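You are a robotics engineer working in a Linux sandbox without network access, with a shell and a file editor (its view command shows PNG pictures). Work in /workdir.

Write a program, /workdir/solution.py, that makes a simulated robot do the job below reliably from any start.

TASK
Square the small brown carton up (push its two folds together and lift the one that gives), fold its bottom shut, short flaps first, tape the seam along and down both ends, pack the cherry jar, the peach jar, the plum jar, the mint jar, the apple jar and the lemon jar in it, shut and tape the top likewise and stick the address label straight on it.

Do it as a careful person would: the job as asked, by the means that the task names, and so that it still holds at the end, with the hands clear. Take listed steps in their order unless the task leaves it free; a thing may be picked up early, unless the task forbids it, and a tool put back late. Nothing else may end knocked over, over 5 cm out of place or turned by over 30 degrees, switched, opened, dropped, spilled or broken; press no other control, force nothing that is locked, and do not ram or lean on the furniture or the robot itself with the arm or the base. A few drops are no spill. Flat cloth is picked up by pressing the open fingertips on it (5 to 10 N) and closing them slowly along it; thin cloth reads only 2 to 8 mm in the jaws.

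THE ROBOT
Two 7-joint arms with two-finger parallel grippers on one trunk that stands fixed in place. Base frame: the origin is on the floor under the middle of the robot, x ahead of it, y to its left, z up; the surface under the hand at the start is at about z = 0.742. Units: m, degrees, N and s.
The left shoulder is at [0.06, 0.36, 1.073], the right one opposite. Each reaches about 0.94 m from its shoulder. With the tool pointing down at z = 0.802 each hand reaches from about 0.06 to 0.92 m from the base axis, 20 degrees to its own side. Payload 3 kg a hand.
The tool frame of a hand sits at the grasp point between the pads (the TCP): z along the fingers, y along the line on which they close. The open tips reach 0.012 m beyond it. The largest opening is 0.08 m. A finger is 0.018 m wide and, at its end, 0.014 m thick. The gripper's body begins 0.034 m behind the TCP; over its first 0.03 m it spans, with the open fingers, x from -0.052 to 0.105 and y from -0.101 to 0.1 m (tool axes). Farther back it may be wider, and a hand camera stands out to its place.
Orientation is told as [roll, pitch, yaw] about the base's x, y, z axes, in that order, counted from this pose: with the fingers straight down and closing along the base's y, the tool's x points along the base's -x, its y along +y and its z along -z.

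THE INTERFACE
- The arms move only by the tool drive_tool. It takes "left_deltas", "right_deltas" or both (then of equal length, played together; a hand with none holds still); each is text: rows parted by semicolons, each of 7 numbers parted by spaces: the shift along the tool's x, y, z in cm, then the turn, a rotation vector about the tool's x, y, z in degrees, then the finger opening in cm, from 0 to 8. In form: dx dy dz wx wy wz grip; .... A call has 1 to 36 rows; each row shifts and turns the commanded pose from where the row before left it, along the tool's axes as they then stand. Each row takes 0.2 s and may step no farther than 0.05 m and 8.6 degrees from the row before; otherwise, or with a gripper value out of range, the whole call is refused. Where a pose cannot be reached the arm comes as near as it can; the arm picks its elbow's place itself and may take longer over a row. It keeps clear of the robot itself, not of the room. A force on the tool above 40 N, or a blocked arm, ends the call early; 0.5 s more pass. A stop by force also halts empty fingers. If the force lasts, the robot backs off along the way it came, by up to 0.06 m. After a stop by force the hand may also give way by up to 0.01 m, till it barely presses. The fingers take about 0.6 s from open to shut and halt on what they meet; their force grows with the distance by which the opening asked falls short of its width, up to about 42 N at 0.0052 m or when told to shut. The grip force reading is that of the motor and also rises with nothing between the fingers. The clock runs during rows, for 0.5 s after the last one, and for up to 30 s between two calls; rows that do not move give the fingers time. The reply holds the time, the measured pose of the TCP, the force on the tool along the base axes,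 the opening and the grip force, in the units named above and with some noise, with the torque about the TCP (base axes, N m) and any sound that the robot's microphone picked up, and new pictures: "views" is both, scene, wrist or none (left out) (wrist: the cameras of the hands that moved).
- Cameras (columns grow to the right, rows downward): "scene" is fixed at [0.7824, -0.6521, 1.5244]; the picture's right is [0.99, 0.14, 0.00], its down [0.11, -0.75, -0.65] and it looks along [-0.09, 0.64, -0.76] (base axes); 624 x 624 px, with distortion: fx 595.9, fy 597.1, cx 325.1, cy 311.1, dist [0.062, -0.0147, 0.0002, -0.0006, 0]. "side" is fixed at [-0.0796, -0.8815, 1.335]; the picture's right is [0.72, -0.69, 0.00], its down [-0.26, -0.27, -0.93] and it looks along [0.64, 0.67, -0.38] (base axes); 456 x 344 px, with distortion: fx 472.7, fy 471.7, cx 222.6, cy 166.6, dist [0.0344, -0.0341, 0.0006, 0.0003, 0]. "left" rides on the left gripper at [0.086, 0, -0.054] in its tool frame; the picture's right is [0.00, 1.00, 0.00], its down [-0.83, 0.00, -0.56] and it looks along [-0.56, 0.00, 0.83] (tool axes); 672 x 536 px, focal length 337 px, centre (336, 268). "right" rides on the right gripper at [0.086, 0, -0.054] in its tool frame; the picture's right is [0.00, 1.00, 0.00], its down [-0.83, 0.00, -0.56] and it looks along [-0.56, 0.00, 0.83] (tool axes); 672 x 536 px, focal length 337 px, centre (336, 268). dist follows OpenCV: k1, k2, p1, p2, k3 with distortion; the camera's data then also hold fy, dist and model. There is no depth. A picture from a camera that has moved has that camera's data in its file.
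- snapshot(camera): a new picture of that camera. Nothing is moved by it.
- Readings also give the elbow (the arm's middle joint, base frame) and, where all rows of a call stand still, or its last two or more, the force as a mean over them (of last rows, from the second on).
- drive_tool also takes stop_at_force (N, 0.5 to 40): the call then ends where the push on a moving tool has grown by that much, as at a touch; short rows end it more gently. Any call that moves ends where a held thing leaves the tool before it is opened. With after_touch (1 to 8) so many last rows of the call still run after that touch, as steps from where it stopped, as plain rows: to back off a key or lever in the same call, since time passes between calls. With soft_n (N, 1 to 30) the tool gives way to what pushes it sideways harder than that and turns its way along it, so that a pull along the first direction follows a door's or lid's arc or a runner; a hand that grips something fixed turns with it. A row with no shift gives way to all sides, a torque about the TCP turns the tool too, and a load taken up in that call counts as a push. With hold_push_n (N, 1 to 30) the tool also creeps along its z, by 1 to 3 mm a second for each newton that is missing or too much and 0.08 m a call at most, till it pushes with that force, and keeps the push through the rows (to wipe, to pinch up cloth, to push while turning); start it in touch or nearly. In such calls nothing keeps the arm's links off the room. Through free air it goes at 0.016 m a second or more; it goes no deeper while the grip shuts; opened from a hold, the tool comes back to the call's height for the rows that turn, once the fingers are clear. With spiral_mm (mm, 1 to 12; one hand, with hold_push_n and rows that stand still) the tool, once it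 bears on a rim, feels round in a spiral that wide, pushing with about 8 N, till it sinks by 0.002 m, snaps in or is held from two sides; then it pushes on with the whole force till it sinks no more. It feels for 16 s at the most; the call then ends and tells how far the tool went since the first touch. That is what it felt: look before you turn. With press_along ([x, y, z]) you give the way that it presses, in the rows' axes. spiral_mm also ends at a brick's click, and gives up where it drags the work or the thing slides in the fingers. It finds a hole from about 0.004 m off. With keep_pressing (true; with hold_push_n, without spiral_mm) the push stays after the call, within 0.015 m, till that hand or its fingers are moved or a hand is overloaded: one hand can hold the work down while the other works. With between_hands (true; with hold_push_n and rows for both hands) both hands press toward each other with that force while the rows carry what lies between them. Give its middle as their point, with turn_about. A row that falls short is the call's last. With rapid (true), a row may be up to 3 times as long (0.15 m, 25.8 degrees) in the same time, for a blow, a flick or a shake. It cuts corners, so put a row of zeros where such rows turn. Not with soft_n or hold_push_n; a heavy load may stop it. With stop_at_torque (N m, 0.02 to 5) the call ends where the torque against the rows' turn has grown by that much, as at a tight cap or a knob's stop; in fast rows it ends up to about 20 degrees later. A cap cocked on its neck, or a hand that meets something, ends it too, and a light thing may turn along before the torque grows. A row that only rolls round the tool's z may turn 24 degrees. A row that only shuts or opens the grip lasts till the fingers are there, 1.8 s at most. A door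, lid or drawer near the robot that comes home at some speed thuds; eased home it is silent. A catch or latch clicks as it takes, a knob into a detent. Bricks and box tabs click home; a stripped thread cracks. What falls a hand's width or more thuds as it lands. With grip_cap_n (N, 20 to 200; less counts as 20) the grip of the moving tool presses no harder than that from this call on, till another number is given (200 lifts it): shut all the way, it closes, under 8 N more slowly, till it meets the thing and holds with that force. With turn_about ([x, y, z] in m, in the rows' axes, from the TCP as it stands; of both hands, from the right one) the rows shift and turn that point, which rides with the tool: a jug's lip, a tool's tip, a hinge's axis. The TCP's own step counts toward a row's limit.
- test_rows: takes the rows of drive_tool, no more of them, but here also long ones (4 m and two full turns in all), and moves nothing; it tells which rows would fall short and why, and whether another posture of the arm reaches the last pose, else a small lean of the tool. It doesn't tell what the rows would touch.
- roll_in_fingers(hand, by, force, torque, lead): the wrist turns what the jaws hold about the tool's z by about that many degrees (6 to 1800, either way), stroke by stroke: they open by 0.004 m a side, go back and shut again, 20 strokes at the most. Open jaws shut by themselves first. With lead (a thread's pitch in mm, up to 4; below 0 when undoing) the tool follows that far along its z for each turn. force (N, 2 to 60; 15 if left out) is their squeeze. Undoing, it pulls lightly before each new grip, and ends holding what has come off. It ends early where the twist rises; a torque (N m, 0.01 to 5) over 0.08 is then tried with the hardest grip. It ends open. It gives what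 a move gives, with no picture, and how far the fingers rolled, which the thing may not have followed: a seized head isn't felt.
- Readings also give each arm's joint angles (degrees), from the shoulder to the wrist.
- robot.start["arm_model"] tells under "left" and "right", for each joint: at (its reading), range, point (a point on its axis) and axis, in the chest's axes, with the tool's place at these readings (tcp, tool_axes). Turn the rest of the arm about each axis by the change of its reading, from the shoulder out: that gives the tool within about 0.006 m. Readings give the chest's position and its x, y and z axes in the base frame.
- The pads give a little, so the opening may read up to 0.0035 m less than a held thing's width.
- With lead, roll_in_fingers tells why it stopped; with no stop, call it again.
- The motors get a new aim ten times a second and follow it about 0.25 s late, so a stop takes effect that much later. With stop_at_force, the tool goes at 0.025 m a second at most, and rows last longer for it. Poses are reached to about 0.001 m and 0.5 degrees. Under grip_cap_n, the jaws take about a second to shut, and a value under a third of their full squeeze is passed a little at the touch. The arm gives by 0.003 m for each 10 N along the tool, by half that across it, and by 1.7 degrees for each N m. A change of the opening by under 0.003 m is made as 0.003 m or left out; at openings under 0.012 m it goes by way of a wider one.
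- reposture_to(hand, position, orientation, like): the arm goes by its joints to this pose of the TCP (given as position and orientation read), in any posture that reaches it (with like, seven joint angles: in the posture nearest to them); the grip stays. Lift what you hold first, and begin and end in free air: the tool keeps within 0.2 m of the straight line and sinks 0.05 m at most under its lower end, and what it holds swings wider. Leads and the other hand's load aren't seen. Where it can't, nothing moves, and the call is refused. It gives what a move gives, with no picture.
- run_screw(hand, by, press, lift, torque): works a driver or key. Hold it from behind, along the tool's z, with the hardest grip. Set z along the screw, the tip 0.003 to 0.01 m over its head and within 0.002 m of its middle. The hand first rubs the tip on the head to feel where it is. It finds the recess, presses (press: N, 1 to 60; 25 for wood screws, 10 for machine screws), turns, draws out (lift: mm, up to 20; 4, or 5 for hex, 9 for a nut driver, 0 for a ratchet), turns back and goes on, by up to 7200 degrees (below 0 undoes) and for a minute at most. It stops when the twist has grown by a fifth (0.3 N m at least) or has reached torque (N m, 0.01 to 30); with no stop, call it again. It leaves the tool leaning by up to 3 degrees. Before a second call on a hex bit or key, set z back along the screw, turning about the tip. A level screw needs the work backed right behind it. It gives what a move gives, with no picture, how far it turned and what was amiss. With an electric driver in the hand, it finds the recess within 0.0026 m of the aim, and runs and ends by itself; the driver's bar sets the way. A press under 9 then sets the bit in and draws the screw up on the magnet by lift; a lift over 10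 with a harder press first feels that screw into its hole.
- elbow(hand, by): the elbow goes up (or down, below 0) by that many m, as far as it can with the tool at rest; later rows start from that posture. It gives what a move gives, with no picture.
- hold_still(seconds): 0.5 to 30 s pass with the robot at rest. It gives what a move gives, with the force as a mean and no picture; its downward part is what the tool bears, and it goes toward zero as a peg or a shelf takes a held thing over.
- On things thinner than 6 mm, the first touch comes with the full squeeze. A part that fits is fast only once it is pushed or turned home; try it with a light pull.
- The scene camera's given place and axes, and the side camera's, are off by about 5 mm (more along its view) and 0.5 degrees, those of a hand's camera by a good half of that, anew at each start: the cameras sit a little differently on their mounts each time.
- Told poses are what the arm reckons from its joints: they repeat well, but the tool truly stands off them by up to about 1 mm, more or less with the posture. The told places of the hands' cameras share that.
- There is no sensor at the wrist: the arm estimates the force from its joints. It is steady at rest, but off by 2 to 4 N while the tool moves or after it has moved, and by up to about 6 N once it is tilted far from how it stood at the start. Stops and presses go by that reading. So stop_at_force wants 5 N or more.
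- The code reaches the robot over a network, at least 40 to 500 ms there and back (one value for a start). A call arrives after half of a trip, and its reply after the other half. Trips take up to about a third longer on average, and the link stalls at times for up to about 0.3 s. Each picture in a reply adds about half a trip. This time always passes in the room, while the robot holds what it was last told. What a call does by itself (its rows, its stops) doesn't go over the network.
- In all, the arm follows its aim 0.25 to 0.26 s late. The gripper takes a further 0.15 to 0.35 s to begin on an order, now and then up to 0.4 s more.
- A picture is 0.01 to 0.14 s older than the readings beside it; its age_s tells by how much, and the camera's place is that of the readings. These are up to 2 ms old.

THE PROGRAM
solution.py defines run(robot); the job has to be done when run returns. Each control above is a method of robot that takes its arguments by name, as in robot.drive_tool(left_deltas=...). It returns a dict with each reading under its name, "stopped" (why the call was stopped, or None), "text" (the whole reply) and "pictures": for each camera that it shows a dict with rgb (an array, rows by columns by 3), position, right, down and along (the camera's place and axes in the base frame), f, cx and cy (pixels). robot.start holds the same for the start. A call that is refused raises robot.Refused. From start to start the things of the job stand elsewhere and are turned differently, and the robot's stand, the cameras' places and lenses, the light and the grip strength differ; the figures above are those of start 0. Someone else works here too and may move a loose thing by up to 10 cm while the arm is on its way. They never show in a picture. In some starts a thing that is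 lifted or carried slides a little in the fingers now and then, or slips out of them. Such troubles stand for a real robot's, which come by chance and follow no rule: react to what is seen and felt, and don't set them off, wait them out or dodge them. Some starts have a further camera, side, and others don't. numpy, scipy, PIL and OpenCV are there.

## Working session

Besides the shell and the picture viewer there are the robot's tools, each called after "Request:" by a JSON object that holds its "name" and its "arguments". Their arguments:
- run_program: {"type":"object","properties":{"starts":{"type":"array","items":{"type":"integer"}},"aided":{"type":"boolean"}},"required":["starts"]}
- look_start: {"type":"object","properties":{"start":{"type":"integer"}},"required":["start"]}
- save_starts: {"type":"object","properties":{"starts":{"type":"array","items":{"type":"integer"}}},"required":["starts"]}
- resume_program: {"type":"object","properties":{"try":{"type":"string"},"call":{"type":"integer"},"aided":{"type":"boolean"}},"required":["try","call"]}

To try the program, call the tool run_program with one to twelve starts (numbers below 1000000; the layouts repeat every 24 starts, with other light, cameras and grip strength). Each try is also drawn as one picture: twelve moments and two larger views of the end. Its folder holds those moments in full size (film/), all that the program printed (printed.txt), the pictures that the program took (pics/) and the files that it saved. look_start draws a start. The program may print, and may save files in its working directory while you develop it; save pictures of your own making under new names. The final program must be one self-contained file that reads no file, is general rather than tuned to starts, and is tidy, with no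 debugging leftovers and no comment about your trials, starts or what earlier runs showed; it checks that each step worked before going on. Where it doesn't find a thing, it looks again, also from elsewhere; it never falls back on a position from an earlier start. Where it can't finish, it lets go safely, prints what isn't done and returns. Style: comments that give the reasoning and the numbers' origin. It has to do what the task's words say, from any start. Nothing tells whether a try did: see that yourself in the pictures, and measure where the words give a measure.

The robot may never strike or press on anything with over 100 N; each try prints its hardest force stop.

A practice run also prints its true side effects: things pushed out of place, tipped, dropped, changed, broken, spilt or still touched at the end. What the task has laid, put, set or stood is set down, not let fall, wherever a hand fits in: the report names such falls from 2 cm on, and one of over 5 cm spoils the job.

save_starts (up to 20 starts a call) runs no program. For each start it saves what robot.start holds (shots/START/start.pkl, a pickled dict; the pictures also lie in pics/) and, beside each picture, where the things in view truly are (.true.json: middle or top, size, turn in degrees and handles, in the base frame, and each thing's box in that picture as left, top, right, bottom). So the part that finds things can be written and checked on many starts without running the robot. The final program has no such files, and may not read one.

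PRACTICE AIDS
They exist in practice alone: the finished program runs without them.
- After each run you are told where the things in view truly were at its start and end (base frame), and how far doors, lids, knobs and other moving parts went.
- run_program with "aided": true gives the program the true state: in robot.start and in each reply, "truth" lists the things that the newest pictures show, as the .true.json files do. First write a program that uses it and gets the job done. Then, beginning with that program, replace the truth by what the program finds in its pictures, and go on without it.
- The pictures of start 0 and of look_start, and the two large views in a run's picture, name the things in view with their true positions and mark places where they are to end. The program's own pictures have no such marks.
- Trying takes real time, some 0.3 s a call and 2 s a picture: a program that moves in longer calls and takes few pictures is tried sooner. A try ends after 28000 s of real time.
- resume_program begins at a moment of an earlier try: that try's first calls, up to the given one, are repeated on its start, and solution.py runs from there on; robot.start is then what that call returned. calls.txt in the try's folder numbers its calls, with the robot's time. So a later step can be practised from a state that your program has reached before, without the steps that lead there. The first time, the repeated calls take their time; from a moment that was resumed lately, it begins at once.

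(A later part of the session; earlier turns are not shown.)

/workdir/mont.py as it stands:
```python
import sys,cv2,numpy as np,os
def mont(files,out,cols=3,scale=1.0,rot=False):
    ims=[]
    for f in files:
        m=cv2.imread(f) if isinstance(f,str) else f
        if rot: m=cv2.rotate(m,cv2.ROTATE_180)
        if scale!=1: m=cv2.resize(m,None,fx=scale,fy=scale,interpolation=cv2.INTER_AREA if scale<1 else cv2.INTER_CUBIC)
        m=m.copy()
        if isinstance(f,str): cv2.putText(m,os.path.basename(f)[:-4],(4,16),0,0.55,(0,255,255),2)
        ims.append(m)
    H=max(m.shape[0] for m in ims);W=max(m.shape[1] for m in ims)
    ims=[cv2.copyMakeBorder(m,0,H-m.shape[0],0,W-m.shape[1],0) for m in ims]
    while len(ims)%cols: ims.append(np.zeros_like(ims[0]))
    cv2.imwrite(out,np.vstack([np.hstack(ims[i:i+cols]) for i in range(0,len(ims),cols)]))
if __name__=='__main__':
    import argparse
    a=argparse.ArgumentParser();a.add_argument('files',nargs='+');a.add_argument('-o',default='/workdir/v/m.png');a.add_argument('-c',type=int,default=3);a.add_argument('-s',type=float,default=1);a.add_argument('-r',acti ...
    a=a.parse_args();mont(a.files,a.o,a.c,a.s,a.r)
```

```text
truly, at the start (base frame, m): small brown carton middle [0.701, 0.035, 0.744], turned -79.0 degrees; cherry jar middle [0.632, 0.224, 0.77], turned 98.0 degrees; small brown carton inside top [0.663, 0.028, 0.82], turned -79.0 degrees; peach jar middle [0.735, 0.199, 0.77], turned -99.0 degrees; plum jar middle [0.849, 0.211, 0.77], turned -92.0 degrees; mint jar middle [0.652, -0.319, 0.77], turned 21.0 degrees; apple jar middle [0.614, -0.41, 0.77], turned -122.0 degrees; lemon jar middle [0.577, -0.25, 0.77], turned -69.0 degrees; address label middle [0.846, -0.38, 0.817], turned -102.0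 degrees; small brown carton back bottom flap middle [0.648, -0.128, 0.753], turned to 0.0 degrees (shut 90.0, open 0.0); small brown carton right bottom flap middle [0.658, -0.157, 0.746], turned to -0.0 degrees (shut 90.0, open 0.0); small brown carton left bottom flap middle [0.617, 0.049, 0.75], turned to 0.0 degrees (shut 90.0, open 0.0); small brown carton left wall middle [0.696, 0.065, 0.75], turned to 2.0 degrees (shut 90.0, open 0.0); small brown carton front bottom flap middle [0.619, 0.019, 0.744], turned to 0.0 degrees (shut 90.0, open 0.0); small brown carton back wall middle [0.73, -0.112, 0.753], turned to 178.0 degrees (shut 90.0, open 0.0); small brown carton right wall middle [0.736, -0.142, 0.746], turned to 2.0 degrees (shut 90.0, open 0.0)
truly, at the end (base frame, m): small brown carton middle [0.638, -0.049, 0.789], turned -160.0 degrees; cherry jar middle [0.621, -0.001, 0.774], turned 118.0 degrees; small brown carton inside top [0.612, 0.023, 0.75], turned -160.0 degrees; peach jar middle [0.603, 0.05, 0.774], turned -115.0 degrees; plum jar middle [0.643, 0.09, 0.777], turned 31.0 degrees; mint jar middle [0.664, 0.028, 0.777], turned 37.0 degrees; apple jar middle [0.58, -0.039, 0.777], turned 76.0 degrees; lemon jar middle [0.559, 0.023, 0.777], turned 103.0 degrees; address label middle [0.846, -0.38, 0.817], turned -102.0 degrees; small brown carton front top flap middle [0.651, -0.085, 0.84], turned to -81.9 degrees (shut 90.0, open 0.0); small brown carton back top flap middle [0.572, 0.13, 0.84], turned to -83.0 degrees (shut 90.0, open 0.0); small brown carton left top flap middle [0.713, 0.06, 0.869], turned to -1.3 degrees (shut 90.0, open 0.0); small brown carton back wall middle [0.585, 0.095, 0.789], turned to 90.2 degrees (shut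 90.0, open 0.0); small brown carton right top flap middle [0.512, -0.014, 0.869], turned to 0.8 degrees (shut 90.0, open 0.0); small brown carton left wall middle [0.712, 0.06, 0.789], turned to 89.8 degrees (shut 90.0, open 0.0); small brown carton front bottom flap middle [0.625, -0.013, 0.744], turned to 90.1 degrees (shut 90.0, open 0.0)
truly, parts that move: small brown carton back bottom flap turns from 90 (shut) to 0 (open) degrees: 0 at the start, -149.7 to 90.3 on the way, 90.1 at the end; small brown carton right bottom flap turns from 90 (shut) to 0 (open) degrees: -0 at the start, -0 to 109.4 on the way, 89.8 at the end; small brown carton left bottom flap turns from 90 (shut) to 0 (open) degrees: 0 at the start, 0 to 109.9 on the way, 89.8 at the end; small brown carton left wall turns from 90 (shut) to 0 (open) degrees: 2 at the start, 2 to 135 on the way, 89.8 at the end; small brown carton front bottom flap turns from 90 (shut) to 0 (open) degrees: 0 at the start, -149 to 90.3 on the way, 90.1 at the end; small brown carton back wall turns from 90 (shut) to 0 (open) degrees: 178 at the start, 45 to 178 on the way, 90.2 at the end; small brown carton right wall turns from 90 (shut) to 0 (open) degrees: 2 at the start, 2 to 135 on the way, 89.8 at the end; small brown carton left top flap turns from 90 (shut) to 0 (open) degrees: 0 at the start, -1.3 to 0 on the way, -1.3 at the end

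start 182: the program ran to its end; ended at 1071 s after 542 calls; force stops 0; side effects: none; picture: runs/105_start182/film.png
truly, at the start (base frame, m): small brown carton middle [0.635, 0.198, 0.744], turned -80.0 degrees; cherry jar middle [0.614, 0.364, 0.77], turned 38.0 degrees; small brown carton inside top [0.596, 0.191, 0.82], turned -80.0 degrees; peach jar middle [0.7, 0.362, 0.77], turned -178.0 degrees; plum jar middle [0.796, 0.377, 0.77], turned -17.0 degrees; mint jar middle [0.678, -0.116, 0.77], turned -1.0 degrees; apple jar middle [0.596, -0.197, 0.77], turned -48.0 degrees; lemon jar middle [0.893, -0.171, 0.77], turned 74.0 degrees; address label middle [0.744, -0.228, 0.817], turned -95.0 degrees; small brown carton right bottom flap middle [0.587, 0.007, 0.746], turned to -0.0 degrees (shut 90.0, open 0.0); small brown carton back bottom flap middle [0.578, 0.036, 0.753], turned to 0.0 degrees (shut 90.0, open 0.0); small brown carton left bottom flap middle [0.551, 0.214, 0.75], turned to 0.0 degrees (shut 90.0, open 0.0); small brown carton right wall middle [0.666, 0.02, 0.746], turned to 2.0 degrees (shut 90.0, open 0.0); small brown carton left wall middle [0.63, 0.227, 0.75], turned to 2.0 degrees (shut 90.0, open 0.0); label feeder middle [0.77, -0.231, 0.779], turned -95.0 degrees; small brown carton back wall middle [0.661, 0.05, 0.753], turned to 178.0 degrees (shut 90.0, open 0.0)
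truly, at the end (base frame, m): small brown carton middle [0.641, -0.014, 0.789], turned -160.0 degrees; cherry jar middle [0.622, 0.031, 0.773], turned -18.0 degrees; small brown carton inside top [0.614, 0.057, 0.75], turned -160.0 degrees; peach jar middle [0.602, 0.082, 0.773], turned 174.0 degrees; plum jar middle [0.64, 0.123, 0.777], turned -14.0 degrees; mint jar middle [0.662, 0.061, 0.777], turned 35.0 degrees; lemon jar middle [0.559, 0.055, 0.777], turned 60.0 degrees; address label middle [0.625, 0.027, 0.837], turned -70.0 degrees; label feeder middle [0.77, -0.231, 0.779], turned -95.0 degrees; small brown carton back wall middle [0.586, 0.129, 0.789], turned to 90.4 degrees (shut 90.0, open 0.0); small brown carton back top flap middle [0.6, 0.094, 0.835], turned to 90.2 degrees (shut 90.0, open 0.0); red tape gun middle [0.797, 0.498, 0.771], turned -4.0 degrees; small brown carton right top flap middle [0.549, 0.034, 0.831], turned to 89.9 degrees (shut 90.0, open 0.0); small brown carton front top flap middle [0.627, 0.021, 0.835], turned to 90.2 degrees (shut 90.0, open 0.0); small brown carton right wall middle [0.513, 0.02, 0.789], turned to 89.6 degrees (shut 90.0, open 0.0)
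truly, parts that move: small brown carton right bottom flap turns from 90 (shut) to 0 (open) degrees: -0 at the start, -0 to 109 on the way, 89.7 at the end; small brown carton back bottom flap turns from 90 (shut) to 0 (open) degrees: 0 at the start, -149.6 to 90.3 on the way, 90 at the end; small brown carton left bottom flap turns from 90 (shut) to 0 (open) degrees: 0 at the start, 0 to 109.8 on the way, 89.7 at the end; small brown carton right wall turns from 90 (shut) to 0 (open) degrees: 2 at the start, 2 to 135 on the way, 89.6 at the end; small brown carton left wall turns from 90 (shut) to 0 (open) degrees: 2 at the start, 2 to 135 on the way, 89.6 at the end; small brown carton back wall turns from 90 (shut) to 0 (open) degrees: 178 at the start, 45 to 178 on the way, 90.4 at the end; small brown carton left top flap turns from 90 (shut) to 0 (open) degrees: 0 at the start, -1.2 to 103.4 on the way, 89.9 at the end; small brown carton front top flap turns from 90 (shut) to 0 (open) degrees: 0 at the start, -148.1 to 90.3 on the way, 90.2 at the end

start 183: the program ran to its end; ended at 835 s after 487 calls; force stops 1, the hardest at 40 N; side effects: gift carton back top is still touched; gift carton front top is still touched; gift gun is still touched; picture: runs/105_start183/film.png
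truly, at the start (base frame, m): small brown carton middle [0.716, 0.075, 0.744], turned -98.0 degrees; cherry jar middle [0.644, 0.244, 0.77], turned -100.0 degrees; small brown carton inside top [0.677, 0.08, 0.82], turned -98.0 degrees; peach jar middle [0.715, 0.25, 0.77], turned -105.0 degrees; plum jar middle [0.807, 0.245, 0.77], turned -125.0 degrees; mint jar middle [0.658, -0.206, 0.77], turned 28.0 degrees; apple jar middle [0.616, -0.326, 0.77], turned 69.0 degrees; lemon jar middle [0.793, -0.223, 0.77], turned -15.0 degrees; address label middle [0.76, -0.345, 0.817], turned -90.0 degrees; small brown carton left bottom flap middle [0.642, 0.116, 0.75], turned to 0.0 degrees (shut 90.0, open 0.0); small brown carton right bottom flap middle [0.611, -0.092, 0.746], turned to -0.0 degrees (shut 90.0, open 0.0); small brown carton left wall middle [0.721, 0.104, 0.75], turned to 2.0 degrees (shut 90.0, open 0.0); small brown carton right wall middle [0.691, -0.104, 0.746], turned to 2.0 degrees (shut 90.0, open 0.0); small brown carton front bottom flap middle [0.633, 0.087, 0.744], turned to 0.0 degrees (shut 90.0, open 0.0); small brown carton back bottom flap middle [0.612, -0.062, 0.753], turned to 0.0 degrees (shut 90.0, open 0.0); small brown carton back wall middle [0.695, -0.074, 0.753], turned to 178.0 degrees (shut 90.0, open 0.0)
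truly, at the end (base frame, m): small brown carton middle [0.654, -0.042, 0.789], turned -157.0 degrees; cherry jar middle [0.634, 0.002, 0.773], turned -79.0 degrees; small brown carton inside top [0.624, 0.029, 0.75], turned -157.0 degrees; peach jar middle [0.615, 0.053, 0.773], turned -123.0 degrees; plum jar middle [0.652, 0.093, 0.777], turned -56.0 degrees; mint jar middle [0.676, 0.033, 0.777], turned 22.0 degrees; lemon jar middle [0.574, 0.021, 0.777], turned 119.0 degrees; address label middle [0.76, -0.345, 0.817], turned -90.0 degrees; small brown carton left top flap middle [0.687, 0.055, 0.831], turned to 89.6 degrees (shut 90.0, open 0.0); small brown carton front top flap middle [0.639, -0.007, 0.836], turned to 88.7 degrees (shut 90.0, open 0.0); small brown carton back top flap middle [0.607, 0.064, 0.836], turned to 88.8 degrees (shut 90.0, open 0.0); red tape gun middle [0.805, 0.404, 0.771], turned 13.0 degrees; small brown carton left wall middle [0.722, 0.07, 0.789], turned to 89.3 degrees (shut 90.0, open 0.0); small brown carton back wall middle [0.592, 0.099, 0.789], turned to 90.7 degrees (shut 90.0, open 0.0); small brown carton left bottom flap middle [0.686, 0.055, 0.747], turned to 89.7 degrees (shut 90.0, open 0.0); small brown carton front bottom flap middle [0.639, -0.007, 0.744], turned to 90.0 degrees (shut 90.0, open 0.0)
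truly, parts that move: small brown carton left bottom flap turns from 90 (shut) to 0 (open) degrees: 0 at the start, 0 to 109.4 on the way, 89.7 at the end; small brown carton right bottom flap turns from 90 (shut) to 0 (open) degrees: -0 at the start, -0 to 109.3 on the way, 89.7 at the end; small brown carton left wall turns from 90 (shut) to 0 (open) degrees: 2 at the start, 2 to 135 on the way, 89.3 at the end; small brown carton right wall turns from 90 (shut) to 0 (open) degrees: 2 at the start, 2 to 135 on the way, 89.3 at the end; small brown carton front bottom flap turns from 90 (shut) to 0 (open) degrees: 0 at the start, -147.1 to 90.3 on the way, 90 at the end; small brown carton back bottom flap turns from 90 (shut) to 0 (open) degrees: 0 at the start, -150.9 to 90.3 on the way, 90 at the end; small brown carton back wall turns from 90 (shut) to 0 (open) degrees: 178 at the start, 45 to 178 on the way, 90.7 at the end; small brown carton left top flap turns from 90 (shut) to 0 (open) degrees: 0 at the start, -1.1 to 103 on the way, 89.6 at the end

start 184: the program ran to its end; ended at 983 s after 545 calls; force stops 0; side effects: none; picture: runs/105_start184/film.png
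truly, at the start (base frame, m): small brown carton middle [0.662, 0.195, 0.744], turned -73.0 degrees; cherry jar middle [0.611, 0.385, 0.77], turned -68.0 degrees; small brown carton inside top [0.624, 0.183, 0.82], turned -73.0 degrees; peach jar middle [0.686, 0.349, 0.77], turned -83.0 degrees; plum jar middle [0.812, 0.409, 0.77], turned -103.0 degrees; mint jar middle [0.704, -0.116, 0.77], turned -131.0 degrees; apple jar middle [0.601, -0.138, 0.77], turned 55.0 degrees; lemon jar middle [0.596, -0.259, 0.77], turned -133.0 degrees; address label middle [0.759, -0.227, 0.817], turned -88.0 degrees; small brown carton left bottom flap middle [0.576, 0.2, 0.75], turned to 0.0 degrees (shut 90.0, open 0.0); small brown carton front bottom flap middle [0.582, 0.17, 0.744], turned to 0.0 degrees (shut 90.0, open 0.0); small brown carton left wall middle [0.653, 0.224, 0.75], turned to 2.0 degrees (shut 90.0, open 0.0); label feeder middle [0.785, -0.226, 0.779], turned -88.0 degrees; small brown carton right bottom flap middle [0.639, 0.0, 0.746], turned to -0.0 degrees (shut 90.0, open 0.0); small brown carton back bottom flap middle [0.626, 0.027, 0.753], turned to 0.0 degrees (shut 90.0, open 0.0); small brown carton back wall middle [0.706, 0.052, 0.753], turned to 178.0 degrees (shut 90.0, open 0.0)
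truly, at the end (base frame, m): small brown carton middle [0.647, -0.015, 0.789], turned -160.0 degrees; cherry jar middle [0.63, 0.033, 0.773], turned -100.0 degrees; small brown carton inside top [0.62, 0.057, 0.75], turned -160.0 degrees; peach jar middle [0.611, 0.085, 0.773], turned -111.0 degrees; plum jar middle [0.65, 0.122, 0.777], turned -140.0 degrees; mint jar middle [0.673, 0.061, 0.777], turned 100.0 degrees; apple jar middle [0.594, -0.005, 0.777], turned 45.0 degrees; lemon jar middle [0.571, 0.055, 0.777], turned 57.0 degrees; address label middle [0.631, 0.025, 0.837], turned -69.0 degrees; label feeder middle [0.785, -0.226, 0.779], turned -88.0 degrees; small brown carton back wall middle [0.591, 0.128, 0.789], turned to 90.7 degrees (shut 90.0, open 0.0); small brown carton back top flap middle [0.605, 0.093, 0.835], turned to 90.2 degrees (shut 90.0, open 0.0); red tape gun middle [0.773, 0.526, 0.771], turned -2.0 degrees; small brown carton right top flap middle [0.554, 0.033, 0.831], turned to 89.9 degrees (shut 90.0, open 0.0); small brown carton front top flap middle [0.633, 0.021, 0.835], turned to 90.2 degrees (shut 90.0, open 0.0); small brown carton right wall middle [0.519, 0.019, 0.789], turned to 89.3 degrees (shut 90.0, open 0.0)
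truly, parts that move: small brown carton left bottom flap turns from 90 (shut) to 0 (open) degrees: 0 at the start, 0 to 109.8 on the way, 89.7 at the end; small brown carton front bottom flap turns from 90 (shut) to 0 (open) degrees: 0 at the start, -148 to 90.3 on the way, 90 at the end; small brown carton left wall turns from 90 (shut) to 0 (open) degrees: 2 at the start, 2 to 135 on the way, 89.3 at the end; small brown carton right bottom flap turns from 90 (shut) to 0 (open) degrees: -0 at the start, -0 to 109.3 on the way, 89.7 at the end; small brown carton back bottom flap turns from 90 (shut) to 0 (open) degrees: 0 at the start, -148.9 to 90.3 on the way, 90 at the end; small brown carton back wall turns from 90 (shut) to 0 (open) degrees: 178 at the start, 45 to 178 on the way, 90.7 at the end; small brown carton left top flap turns from 90 (shut) to 0 (open) degrees: 0 at the start, -1.1 to 102.9 on the way, 89.9 at the end; small brown carton front top flap turns from 90 (shut) to 0 (open) degrees: 0 at the start, -148.1 to 90.3 on the way, 90.2 at the end

start 185: the program ran to its end; ended at 1069 s after 549 calls; force stops 0; side effects: none; picture: runs/105_start185/film.png
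truly, at the start (base frame, m): small brown carton middle [0.719, 0.103, 0.744], turned -98.0 degrees; cherry jar middle [0.639, 0.272, 0.77], turned -168.0 degrees; small brown carton inside top [0.679, 0.108, 0.82], turned -98.0 degrees; peach jar middle [0.741, 0.273, 0.77], turned -76.0 degrees; plum jar middle [0.837, 0.29, 0.77], turned -90.0 degrees; mint jar middle [0.673, -0.331, 0.77], turned 56.0 degrees; apple jar middle [0.716, -0.208, 0.77], turned -52.0 degrees; lemon jar middle [0.797, -0.214, 0.77], turned -20.0 degrees; address label middle [0.836, -0.332, 0.817], turned -91.0 degrees; small brown carton right bottom flap middle [0.615, -0.065, 0.746], turned to -0.0 degrees (shut 90.0, open 0.0); small brown carton back bottom flap middle [0.616, -0.035, 0.753], turned to 0.0 degrees (shut 90.0, open 0.0); small brown carton left bottom flap middle [0.643, 0.143, 0.75], turned to 0.0 degrees (shut 90.0, open 0.0); small brown carton right wall middle [0.695, -0.076, 0.746], turned to 2.0 degrees (shut 90.0, open 0.0); small brown carton back wall middle [0.699, -0.046, 0.753], turned to 178.0 degrees (shut 90.0, open 0.0); small brown carton left wall middle [0.723, 0.133, 0.75], turned to 2.0 degrees (shut 90.0, open 0.0); small brown carton front bottom flap middle [0.636, 0.114, 0.744], turned to 0.0 degrees (shut 90.0, open 0.0)
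truly, at the end (base frame, m): small brown carton middle [0.636, -0.045, 0.789], turned -160.0 degrees; cherry jar middle [0.622, 0.003, 0.773], turned -110.0 degrees; small brown carton inside top [0.61, 0.027, 0.75], turned -160.0 degrees; peach jar middle [0.603, 0.053, 0.773], turned -99.0 degrees; mint jar middle [0.664, 0.031, 0.777], turned 74.0 degrees; apple jar middle [0.584, -0.035, 0.777], turned 120.0 degrees; lemon jar middle [0.56, 0.026, 0.777], turned -168.0 degrees; address label middle [0.624, -0.005, 0.837], turned -69.0 degrees; small brown carton back top flap middle [0.596, 0.063, 0.835], turned to 90.2 degrees (shut 90.0, open 0.0); small brown carton back wall middle [0.583, 0.099, 0.789], turned to 90.0 degrees (shut 90.0, open 0.0); small brown carton left top flap middle [0.674, 0.051, 0.831], turned to 89.9 degrees (shut 90.0, open 0.0); small brown carton front top flap middle [0.623, -0.009, 0.835], turned to 90.2 degrees (shut 90.0, open 0.0); small brown carton right top flap middle [0.545, 0.003, 0.831], turned to 89.9 degrees (shut 90.0, open 0.0); red tape gun middle [0.818, 0.424, 0.771], turned 11.0 degrees; small brown carton right wall middle [0.509, -0.01, 0.789], turned to 90.0 degrees (shut 90.0, open 0.0)
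truly, parts that move: small brown carton right bottom flap turns from 90 (shut) to 0 (open) degrees: -0 at the start, -0 to 108.8 on the way, 89.7 at the end; small brown carton back bottom flap turns from 90 (shut) to 0 (open) degrees: 0 at the start, -149.9 to 90.3 on the way, 90 at the end; small brown carton left bottom flap turns from 90 (shut) to 0 (open) degrees: 0 at the start, 0 to 108.7 on the way, 89.7 at the end; small brown carton right wall turns from 90 (shut) to 0 (open) degrees: 2 at the start, 2 to 135 on the way, 90 at the end; small brown carton back wall turns from 90 (shut) to 0 (open) degrees: 178 at the start, 45 to 178 on the way, 90 at the end; small brown carton left wall turns from 90 (shut) to 0 (open) degrees: 2 at the start, 2 to 135 on the way, 90 at the end; small brown carton front bottom flap turns from 90 (shut) to 0 (open) degrees: 0 at the start, -147.8 to 90.3 on the way, 90 at the end; small brown carton left top flap turns from 90 (shut) to 0 (open) degrees: 0 at the start, -1.2 to 102.9 on the way, 89.9 at the end

start 186: the program ran to its end; ended at 1207 s after 544 calls; force stops 0; side effects: none; picture: runs/105_start186/film.png
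truly, at the start (base frame, m): small brown carton middle [0.71, 0.195, 0.744], turned -90.0 degrees; cherry jar middle [0.604, 0.365, 0.77], turned 150.0 degrees; small brown carton inside top [0.67, 0.195, 0.82], turned -90.0 degrees; peach jar middle [0.727, 0.365, 0.77], turned -98.0 degrees; plum jar middle [0.809, 0.365, 0.77], turned -91.0 degrees; mint jar middle [0.887, -0.178, 0.77], turned 158.0 degrees; apple jar middle [0.645, -0.244, 0.77], turned 108.0 degrees; lemon jar middle [0.569, -0.163, 0.77], turned 123.0 degrees; address label middle [0.76, -0.245, 0.817], turned -90.0 degrees; label feeder middle [0.786, -0.245, 0.779], turned -90.0 degrees; small brown carton left bottom flap middle [0.63, 0.225, 0.75], turned to 0.0 degrees (shut 90.0, open 0.0); small brown carton left wall middle [0.71, 0.225, 0.75], turned to 2.0 degrees (shut 90.0, open 0.0); small brown carton front bottom flap middle [0.626, 0.195, 0.744], turned to 0.0 degrees (shut 90.0, open 0.0); small brown carton left top flap middle [0.79, 0.225, 0.75], turned to 0.0 degrees (shut 90.0, open 0.0); small brown carton right bottom flap middle [0.63, 0.015, 0.746], turned to -0.0 degrees (shut 90.0, open 0.0); red tape gun middle [0.759, 0.499, 0.771], turned 10.0 degrees
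truly, at the end (base frame, m): small brown carton middle [0.637, -0.038, 0.789], turned -160.0 degrees; cherry jar middle [0.619, 0.01, 0.773], turned 52.0 degrees; small brown carton inside top [0.61, 0.034, 0.75], turned -160.0 degrees; peach jar middle [0.599, 0.06, 0.773], turned -135.0 degrees; plum jar middle [0.637, 0.1, 0.777], turned -67.0 degrees; mint jar middle [0.66, 0.039, 0.777], turned 46.0 degrees; apple jar middle [0.58, -0.027, 0.777], turned -58.0 degrees; lemon jar middle [0.557, 0.033, 0.777], turned -58.0 degrees; address label middle [0.624, 0.004, 0.837], turned -70.0 degrees; label feeder middle [0.786, -0.245, 0.779], turned -90.0 degrees; red tape gun middle [0.762, 0.497, 0.771], turned 9.0 degrees; small brown carton back wall middle [0.584, 0.106, 0.789], turned to 90.1 degrees (shut 90.0, open 0.0); small brown carton back top flap middle [0.597, 0.071, 0.835], turned to 90.2 degrees (shut 90.0, open 0.0); small brown carton front top flap middle [0.624, -0.002, 0.835], turned to 90.2 degrees (shut 90.0, open 0.0); small brown carton right top flap middle [0.546, 0.01, 0.831], turned to 89.9 degrees (shut 90.0, open 0.0); small brown carton right wall middle [0.51, -0.003, 0.789], turned to 89.9 degrees (shut 90.0, open 0.0)
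truly, parts that move: small brown carton left bottom flap turns from 90 (shut) to 0 (open) degrees: 0 at the start, 0 to 109.9 on the way, 89.7 at the end; small brown carton left wall turns from 90 (shut) to 0 (open) degrees: 2 at the start, 2 to 135 on the way, 89.9 at the end; small brown carton front bottom flap turns from 90 (shut) to 0 (open) degrees: 0 at the start, -147.2 to 90.3 on the way, 90 at the end; small brown carton left top flap turns from 90 (shut) to 0 (open) degrees: 0 at the start, -1.2 to 102.9 on the way, 89.9 at the end; small brown carton right bottom flap turns from 90 (shut) to 0 (open) degrees: -0 at the start, -0 to 108.6 on the way, 89.7 at the end; small brown carton right wall turns from 90 (shut) to 0 (open) degrees: 2 at the start, 2 to 135 on the way, 89.9 at the end; small brown carton back wall turns from 90 (shut) to 0 (open) degrees: 178 at the start, 45 to 178 on the way, 90.1 at the end; small brown carton right top flap turns from 90 (shut) to 0 (open) degrees: -0 at the start, -0 to 104.4 on the way, 89.9 at the end
```

```bash
cd /workdir; ./L -s 105 "TROUBLE|CRASH|END" | paste - - | cut -c1-260; echo; grep -E "JARS|room|LOC|set_down.*g6|lift_jar.*g45" runs/105_start175/log.txt | cut -c1-300 | tail -22; tail -2 runs/105_start175/log.txt | cut -c1-300; echo; tail -12 runs/105_start181/log.txt | cut -c1-220; echo; tail -14 runs/105_start183/log.txt | cut -c1-300
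```

```text
# 105_start175	== TROUBLE the lemon jar cannot be picked up ['square_up:1335', 'clear_the_table:1163', 'carry:1173', 'set_aside:1306', 'take_jar:1281']
# 105_start176	== END OK t 944
# 105_start177	== END OK t 1139
# 105_start178	== END OK t 983
# 105_start179	== END OK t 1001
# 105_start180	== END OK t 1042
# 105_start181	== TROUBLE not all the jars are seen to stand in the carton ['pack:1750', 'side_views:1108']
# 105_start182	== END OK t 1070
# 105_start183	== TROUBLE stopped in row 4 (left hand): the force on the tool passed its limit at 40 N (the readings are from after the  ['tape:1684', 'carry_gun:1559', 'bring_gun:1572', 'put_gun_back:1581', 'go:608', 'together:632', 'note:605']
# 105_start184	== END OK t 983
# 105_start185	== END OK t 1068
# 105_start186	== END OK t 1206

  LOC survey:1018 lying_outline 0.7353 0.1160 -10.2 [] share 0.54
  LOC read_room:1039 lying_outline 0.7337 0.1139 -9.4 [] share 0.64
  LOC read_room:1040 gun_outline 0.7343 0.4792 1.2 [0.018] share 0.78
  LOC read_room:1041 label_outline 0.7673 -0.2520 2.6 [] share 0.98
  LOC read_room:1042 leaflet_outline 0.8816 0.1162 -0.2 [] share 0.78
    room 0.546 -0.3280314040010366 0.6879685959989643 work [ 0.614  0.02  20.   ] mounts [ 0.0004 -0.0011  0.0014  0.0179  0.0791 -0.1839] [-0.0057 -0.0007  0.0013  0.0435 -0.156  -0.0751] jars che [0.6503 0.377 ] pea [0.729  0.3562] plu [0.8196 0.3773] min [ 0.9011 -0.1927] app [ 0.667  -0.0944] le
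  JARS che 0.9,0.9
21 lift_jar:1288  |l 0.651,0.377,0.790 lag 0.1,0.3,0.0 F -1,-1,-2 g45.2/28 q-1,34,-0,117,1,30,-1 
22 lift_jar:1290  |l 0.650,0.377,0.809 lag -0.4,-0.0,-0.6 F -1,-2,-2 g45.2/28 q-1,31,-1,118,1,32,-1 
27 set_down:1324  |l 0.591,0.222,0.790 lag -0.0,0.2,0.1 F 1,0,1 g64.0/0 q10,29,4,126,-5,25,3 
28 set_down:1325  |l 0.591,0.222,0.790 lag -0.0,0.2,0.1 F 1,0,0 g64.0/0 q10,29,4,126,-5,25,3 
  JARS app 2.0,-0.4
43 set_down:1324  |r 0.591,-0.237,0.790 lag -0.0,0.5,-0.3 F 0,-1,0 g64.0/0 q7,28,5,127,-6,25,4 
44 set_down:1325  |r 0.591,-0.237,0.790 lag -0.0,0.5,-0.4 F 0,-0,-0 g64.0/0 q7,28,5,127,-6,25,4 
  JARS
  JARS app 0.7,-0.6
  JARS app 1.5,-0.7
  JARS app 1.3,-0.7
  JARS app 1.3,-1.0
  JARS app 1.3,-1.0
  JARS app 1.1,-1.0
  JARS app 1.5,-0.8
    TRUTH box 0.7320 0.1145 0.7480 psi 80.7 age 46 ctn [0.744, 0.189, 0.744] y-99.0 t0 lebo 0 frbo 0 babo 0 ribo -0 riwa 2 rito -0 bawa 178 bato 0
    cherr 0.590,0.222,0.770 peach 0.729,0.355,0.770 plum  0.819,0.377,0.770 mint  0.900,-0.191,0.770 apple 0.589,-0.238,0.770 lemon 0.687,-0.248,0.770 addre 0.767,-0.250,0.817 y-87.0 t0 red t 0.734,0.477,0.771 y2.0 t0

363 side_views:1105  |l 0.568,0.147,0.985 lag -0.3,0.2,0.0 F -1,1,0 g80.0/0 q16,6,7,124,-1,50,-47 |r 0.657,-0.097,0.985 lag 0.3,0.2,0.2 F 1,0,-1 g80.0/0 q23,23,1,101,-1,57,-86 
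  LOC find_box:1094 top_outline 0.6124 0.0249 19.9 [-80.5 -84.9   0.4] share 0.75
      TRUTH box 0.6115 0.0230 0.7890 psi 20.2 age 5 ctn [0.638, -0.049, 0.789] y-160.0 t90 lewa 90 frbo 90 bawa 90 leto -1 frto -82 bato -83 rito 1
367 side_views:1105  |l 0.530,0.134,1.035 lag -0.4,0.6,0.1 F 0,0,0 g80.0/0 q17,-2,8,127,0,55,-45 |r 0.619,-0.111,1.035 lag -0.0,0.2,0.2 F -1,2,-1 g80.0/0 q22,13,2,107,-0,60,-85 
  LOC find_box:1094 top_outline 0.6146 0.0232 19.8 [-79.6 -81.1  -0.2] share 0.69
      TRUTH box 0.6115 0.0230 0.7890 psi 20.2 age 4 ctn [0.638, -0.049, 0.789] y-160.0 t90 frbo 90 bawa 90 riwa 90 leto -1 frto -82 bato -83 rito 1
371 side_views:1105  |l 0.607,0.159,1.014 lag -0.8,-0.5,0.0 F -1,-0,0 g80.0/0 q14,9,6,115,-1,55,-49 |r 0.696,-0.085,1.015 lag -0.4,0.2,0.2 F -0,1,-0 g80.0/0 q22,28,2,87,-1,65,-86 
  LOC find_box:1094 top_outline 0.6095 0.0234 20.0 [-80.6 -79.9   0. ] share 0.72
      TRUTH box 0.6115 0.0230 0.7890 psi 20.2 age 4 ctn [0.638, -0.049, 0.789] y-160.0 t90 lewa 90 frbo 90 bawa 90 leto -1 frto -82 bato -83 rito 1
== TROUBLE not all the jars are seen to stand in the carton ['pack:1750', 'side_views:1108']
    TRUTH box 0.6115 0.0230 0.7890 psi 20.2 age 5 ctn [0.638, -0.049, 0.789] y-160.0 t90 lewa 90 frbo 90 bawa 90 leto -1 frto -82 bato -83 rito 1
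    cherr 0.621,-0.001,0.774 peach 0.603,0.050,0.774 plum  0.643,0.090,0.777 mint  0.664,0.028,0.777 apple 0.580,-0.039,0.777 lemon 0.559,0.023,0.777 addre 0.846,-0.380,0.817 y-102.0 t0 red t 0.760,0.310,0.771 y-2.0 t0

476 grip_gun:1538  |l 0.763,0.379,0.760 lag -0.6,0.5,0.0 F -1,-2,2 g22.0/28 q-3,49,1,100,-14,15,-157 
  HUB [294 284 282 276 270 264 254 394 240 244]
478 carry_gun:1556  |l 0.764,0.377,0.783 lag 0.3,-0.9,2.8 F -0,-2,1 g25.5/0 q-3,46,1,101,-14,16,-157 K0 ROL 0.1,-0.3,3.8 T0.09 
479 carry_gun:1557  |l 0.763,0.378,0.959 lag -0.4,0.2,-0.6 F -1,-0,-3 g22.0/28 q-6,27,5,104,-10,34,-162 K0 ROL 0.1,1.0,-1.8 T0.30 
480 carry_gun:1558 RP |l 0.620,0.277,1.101 lag -0.3,0.0,0.5 F 1,-2,-2 g22.0/28 q10,14,-2,93,-0,91,-160 
481 bring_gun:1569  |l 0.449,0.027,1.079 lag -0.4,0.4,-0.3 F 2,2,-2 g22.0/28 q22,-18,13,149,124,39,-137 K0 ROL 1.3,1.8,0.0 T-0.07 
  HUB [240 244 242 236 228 210 316 170 280 128]
483 put_gun_back:1578  |l 0.620,0.278,1.100 lag 0.3,0.9,-0.1 F -0,-2,-3 g22.0/28 q10,15,-1,92,-0,92,-160 K0 ROL -0.5,0.2,-1.6 T-0.19 
484 put_gun_back:1579 RP |l 0.763,0.378,0.959 lag 0.0,-0.3,-0.7 F -1,-0,-2 g22.0/28 q-14,27,14,103,-16,35,-158 
485 put_gun_back:1580  |l 0.764,0.378,0.784 lag 0.5,-0.1,4.5 F -3,-1,5 g22.0/28 q-9,46,7,101,-25,17,-150 K0 ROL 0.1,-0.7,7.1 T-0.43 
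486 put_gun_back:1581  |l 0.766,0.378,0.784 lag 2.1,0.0,24.5 F -1,-1,-0 g22.0/28 q-9,46,6,101,-26,17,-149 K0 ROL 1.8,-0.5,27.9 T0.18 STOP stopped in row 4 (left hand): the force on the tool passed its limit at 40 N (the readings are from after the stop); the commanded pose is now the measured one
== TROUBLE stopped in row 4 (left hand): the force on the tool passed its limit at 40 N (the readings are from after the  ['tape:1684', 'carry_gun:1559', 'bring_gun:1572', 'put_gun_back:1581', 'go:608', 'together:632', 'note:605']
    TRUTH box 0.6230 0.0285 0.7890 psi 22.7 age 26 ctn [0.654, -0.042, 0.789] y-157.0 t90 lewa 89 bawa 91 leto 90 rito 90 frto 89 bato 89
    cherr 0.634,0.002,0.773 peach 0.615,0.053,0.773 plum  0.652,0.093,0.777 mint  0.676,0.033,0.777 apple 0.598,-0.039,0.777 lemon 0.574,0.021,0.777 addre 0.760,-0.345,0.817 y-90.0 t0 red t 0.717,0.367,0.771 y13.0 t0
```

```bash
cd /workdir && ls && wc -l src/*.py && cat vdev.py && ls v | head -100
```

```text
C
D
L
__pycache__
crop.py
devtail.py
ed.py
exp.py
exp_fall.py
exp_fall2.py
exp_shove.py
exp_shove2.py
fake.py
final_085.py
final_089.py
final_098.py
final_105.py
fk
kin.py
lg
lib0.py
lib1.py
lib2.py
log.txt
mk
mont.py
mv.py
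pics
plan.py
pre.py
rp
runs
shots
sim.py
solution.py
src
src_083
src_098
src_102
start0
su.py
t1.py
t2.py
tr.py
v
vdev.py
vt.py
   107 src/a_base.py
   388 src/b_see.py
   211 src/c_arms.py
   119 src/d_room.py
   141 src/e_poses.py
   976 src/f_job.py
  1942 total
"""offline access to saved pictures as View objects"""
import sys,glob,json,pickle,cv2,numpy as np
def build(parts=None):
    return ''.join(open(f).read() for f in sorted(glob.glob('/workdir/src/*.py')))
exec(build())
np.set_printoptions(precision=4,suppress=True,linewidth=200)
def finger_hulls(p,R,g):
    F=np.array([(x,y,z) for x in(-.013,.013) for y,z in((-.004,.016),(.018,.016),(.03,-.02),(.03,-.05),(-.004,-.05))])
    return [p+((F+[0,g/2,0])*[1,s,1])@R.T for s in(1,-1)]
def loadv(path,g=0.08,mount=np.zeros(6)):
    c=json.load(open(path+'.json')); c['rgb']=cv2.imread(path+'.png')[:,:,::-1].copy()
    A=np.column_stack([c['right'],c['down'],c['along']]); C=np.column_stack([(0,1,0),(-.827,0,-.563),(-.563,0,.827)]); R=A@np.linalg.inv(C); p=np.array(c['position'])-R@(0.086,0,-0.054)
    return View(path.split('_')[-1],c,finger_hulls(p,R,g),mount)
def survey(s):
    d=glob.glob(f'/workdir/runs/051_start{s}')[0]
    return [loadv(f[:-4]) for f in sorted(glob.glob(d+'/pics/*t.png'))],pickle.load(open(d+'/truth.pkl','rb'))
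NAMES='cherry peach plum mint apple lemon'.split()
from mont import mont
def show(views,outlines=(),out='/workdir/v/m.png',cols=3,scale=0.7,rot=True):
    ims=[]
    for v in views:
        m=np.ascontiguousarray(np.nan_to_num(v.rgb,nan=60).astype(np.uint8)[...,::-1])
        for P in outlines:
            for u in v.pixels(P): cv2.circle(m,(int(np.clip(u[0],-99,999)),int(np.clip(u[1],-99,999))),1,(255,255,0),-1)
        ims.append(m)
    mont(ims,out,cols=cols,scale=scale,rot=rot)
def unpack(o):
    if isinstance(o,tuple) and o and isinstance(o[0],str): return {"F":Frame,"P":Pose}[o[0]](*o[1:])
    if isinstance(o,dict): return {k:unpack(v) for k,v in o.items()}
    return o
def ckpt(run,i=None):
    f=sorted(glob.glob(f'/workdir/runs/{run}/ck*.pkl'),key=lambda f:int(f.split('ck')[-1][:-4]))[-1] if i is None else f'/workdir/runs/{run}/ck{i}.pkl'
    return unpack(pickle.load(open(f,'rb')))
def hist(run,mounts=None):
    """{call: View} with .T truth"""
    H=pickle.load(open(f'/workdir/runs/{run}/hist.pkl','rb')); files=[f for f in sorted(glob.glob(f'/workdir/runs/{run}/pics/*t.png')) if not f.split('/')[-1].startswith('000')][-len(H):]
    mounts=mounts or ckpt(run)['arms']['mounts']; out={}
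    for (n,cam,rep,T),f in zip(H,files):
        assert f.endswith(cam+'.png')
        c=json.load(open(f[:-4]+'.json')); c['rgb']=cv2.imread(f)[:,:,::-1].copy()
        class R: start=rep
        A=Arms(R); A.mounts=mounts; v=out[n]=A.view(cam,c); v.T=T; v.file=f; v.arms=A
    return out
a.png
b.png
expo.py
f.py
f1.txt
f2.py
f2.txt
f3.py
fa.txt
fall.py
fb.txt
fd.py
lay.py
lay0.pkl
lay1.pkl
lay10.pkl
lay11.pkl
lay12.pkl
lay13.pkl
lay14.pkl
lay15.pkl
lay16.pkl
lay17.pkl
lay18.pkl
lay19.pkl
lay2.pkl
lay20.pkl
lay21.pkl
lay22.pkl
lay23.pkl
lay3.pkl
lay4.pkl
lay5.pkl
lay6.pkl
lay7.pkl
lay8.pkl
lay9.pkl
lid2.py
lid3.py
lid4.py
lid5.py
lid6.py
lidchk.py
lids0.pkl
lids1.pkl
lidstat.py
m.png
m0.png
m1.png
mc_far.py
mc_swing.py
mounts.pkl
nm.pkl
nm.py
nm2.py
nm3.py
nm4.py
pk.py
pk2.py
su.py
t.py
t21.py
tails.py
x.py
```

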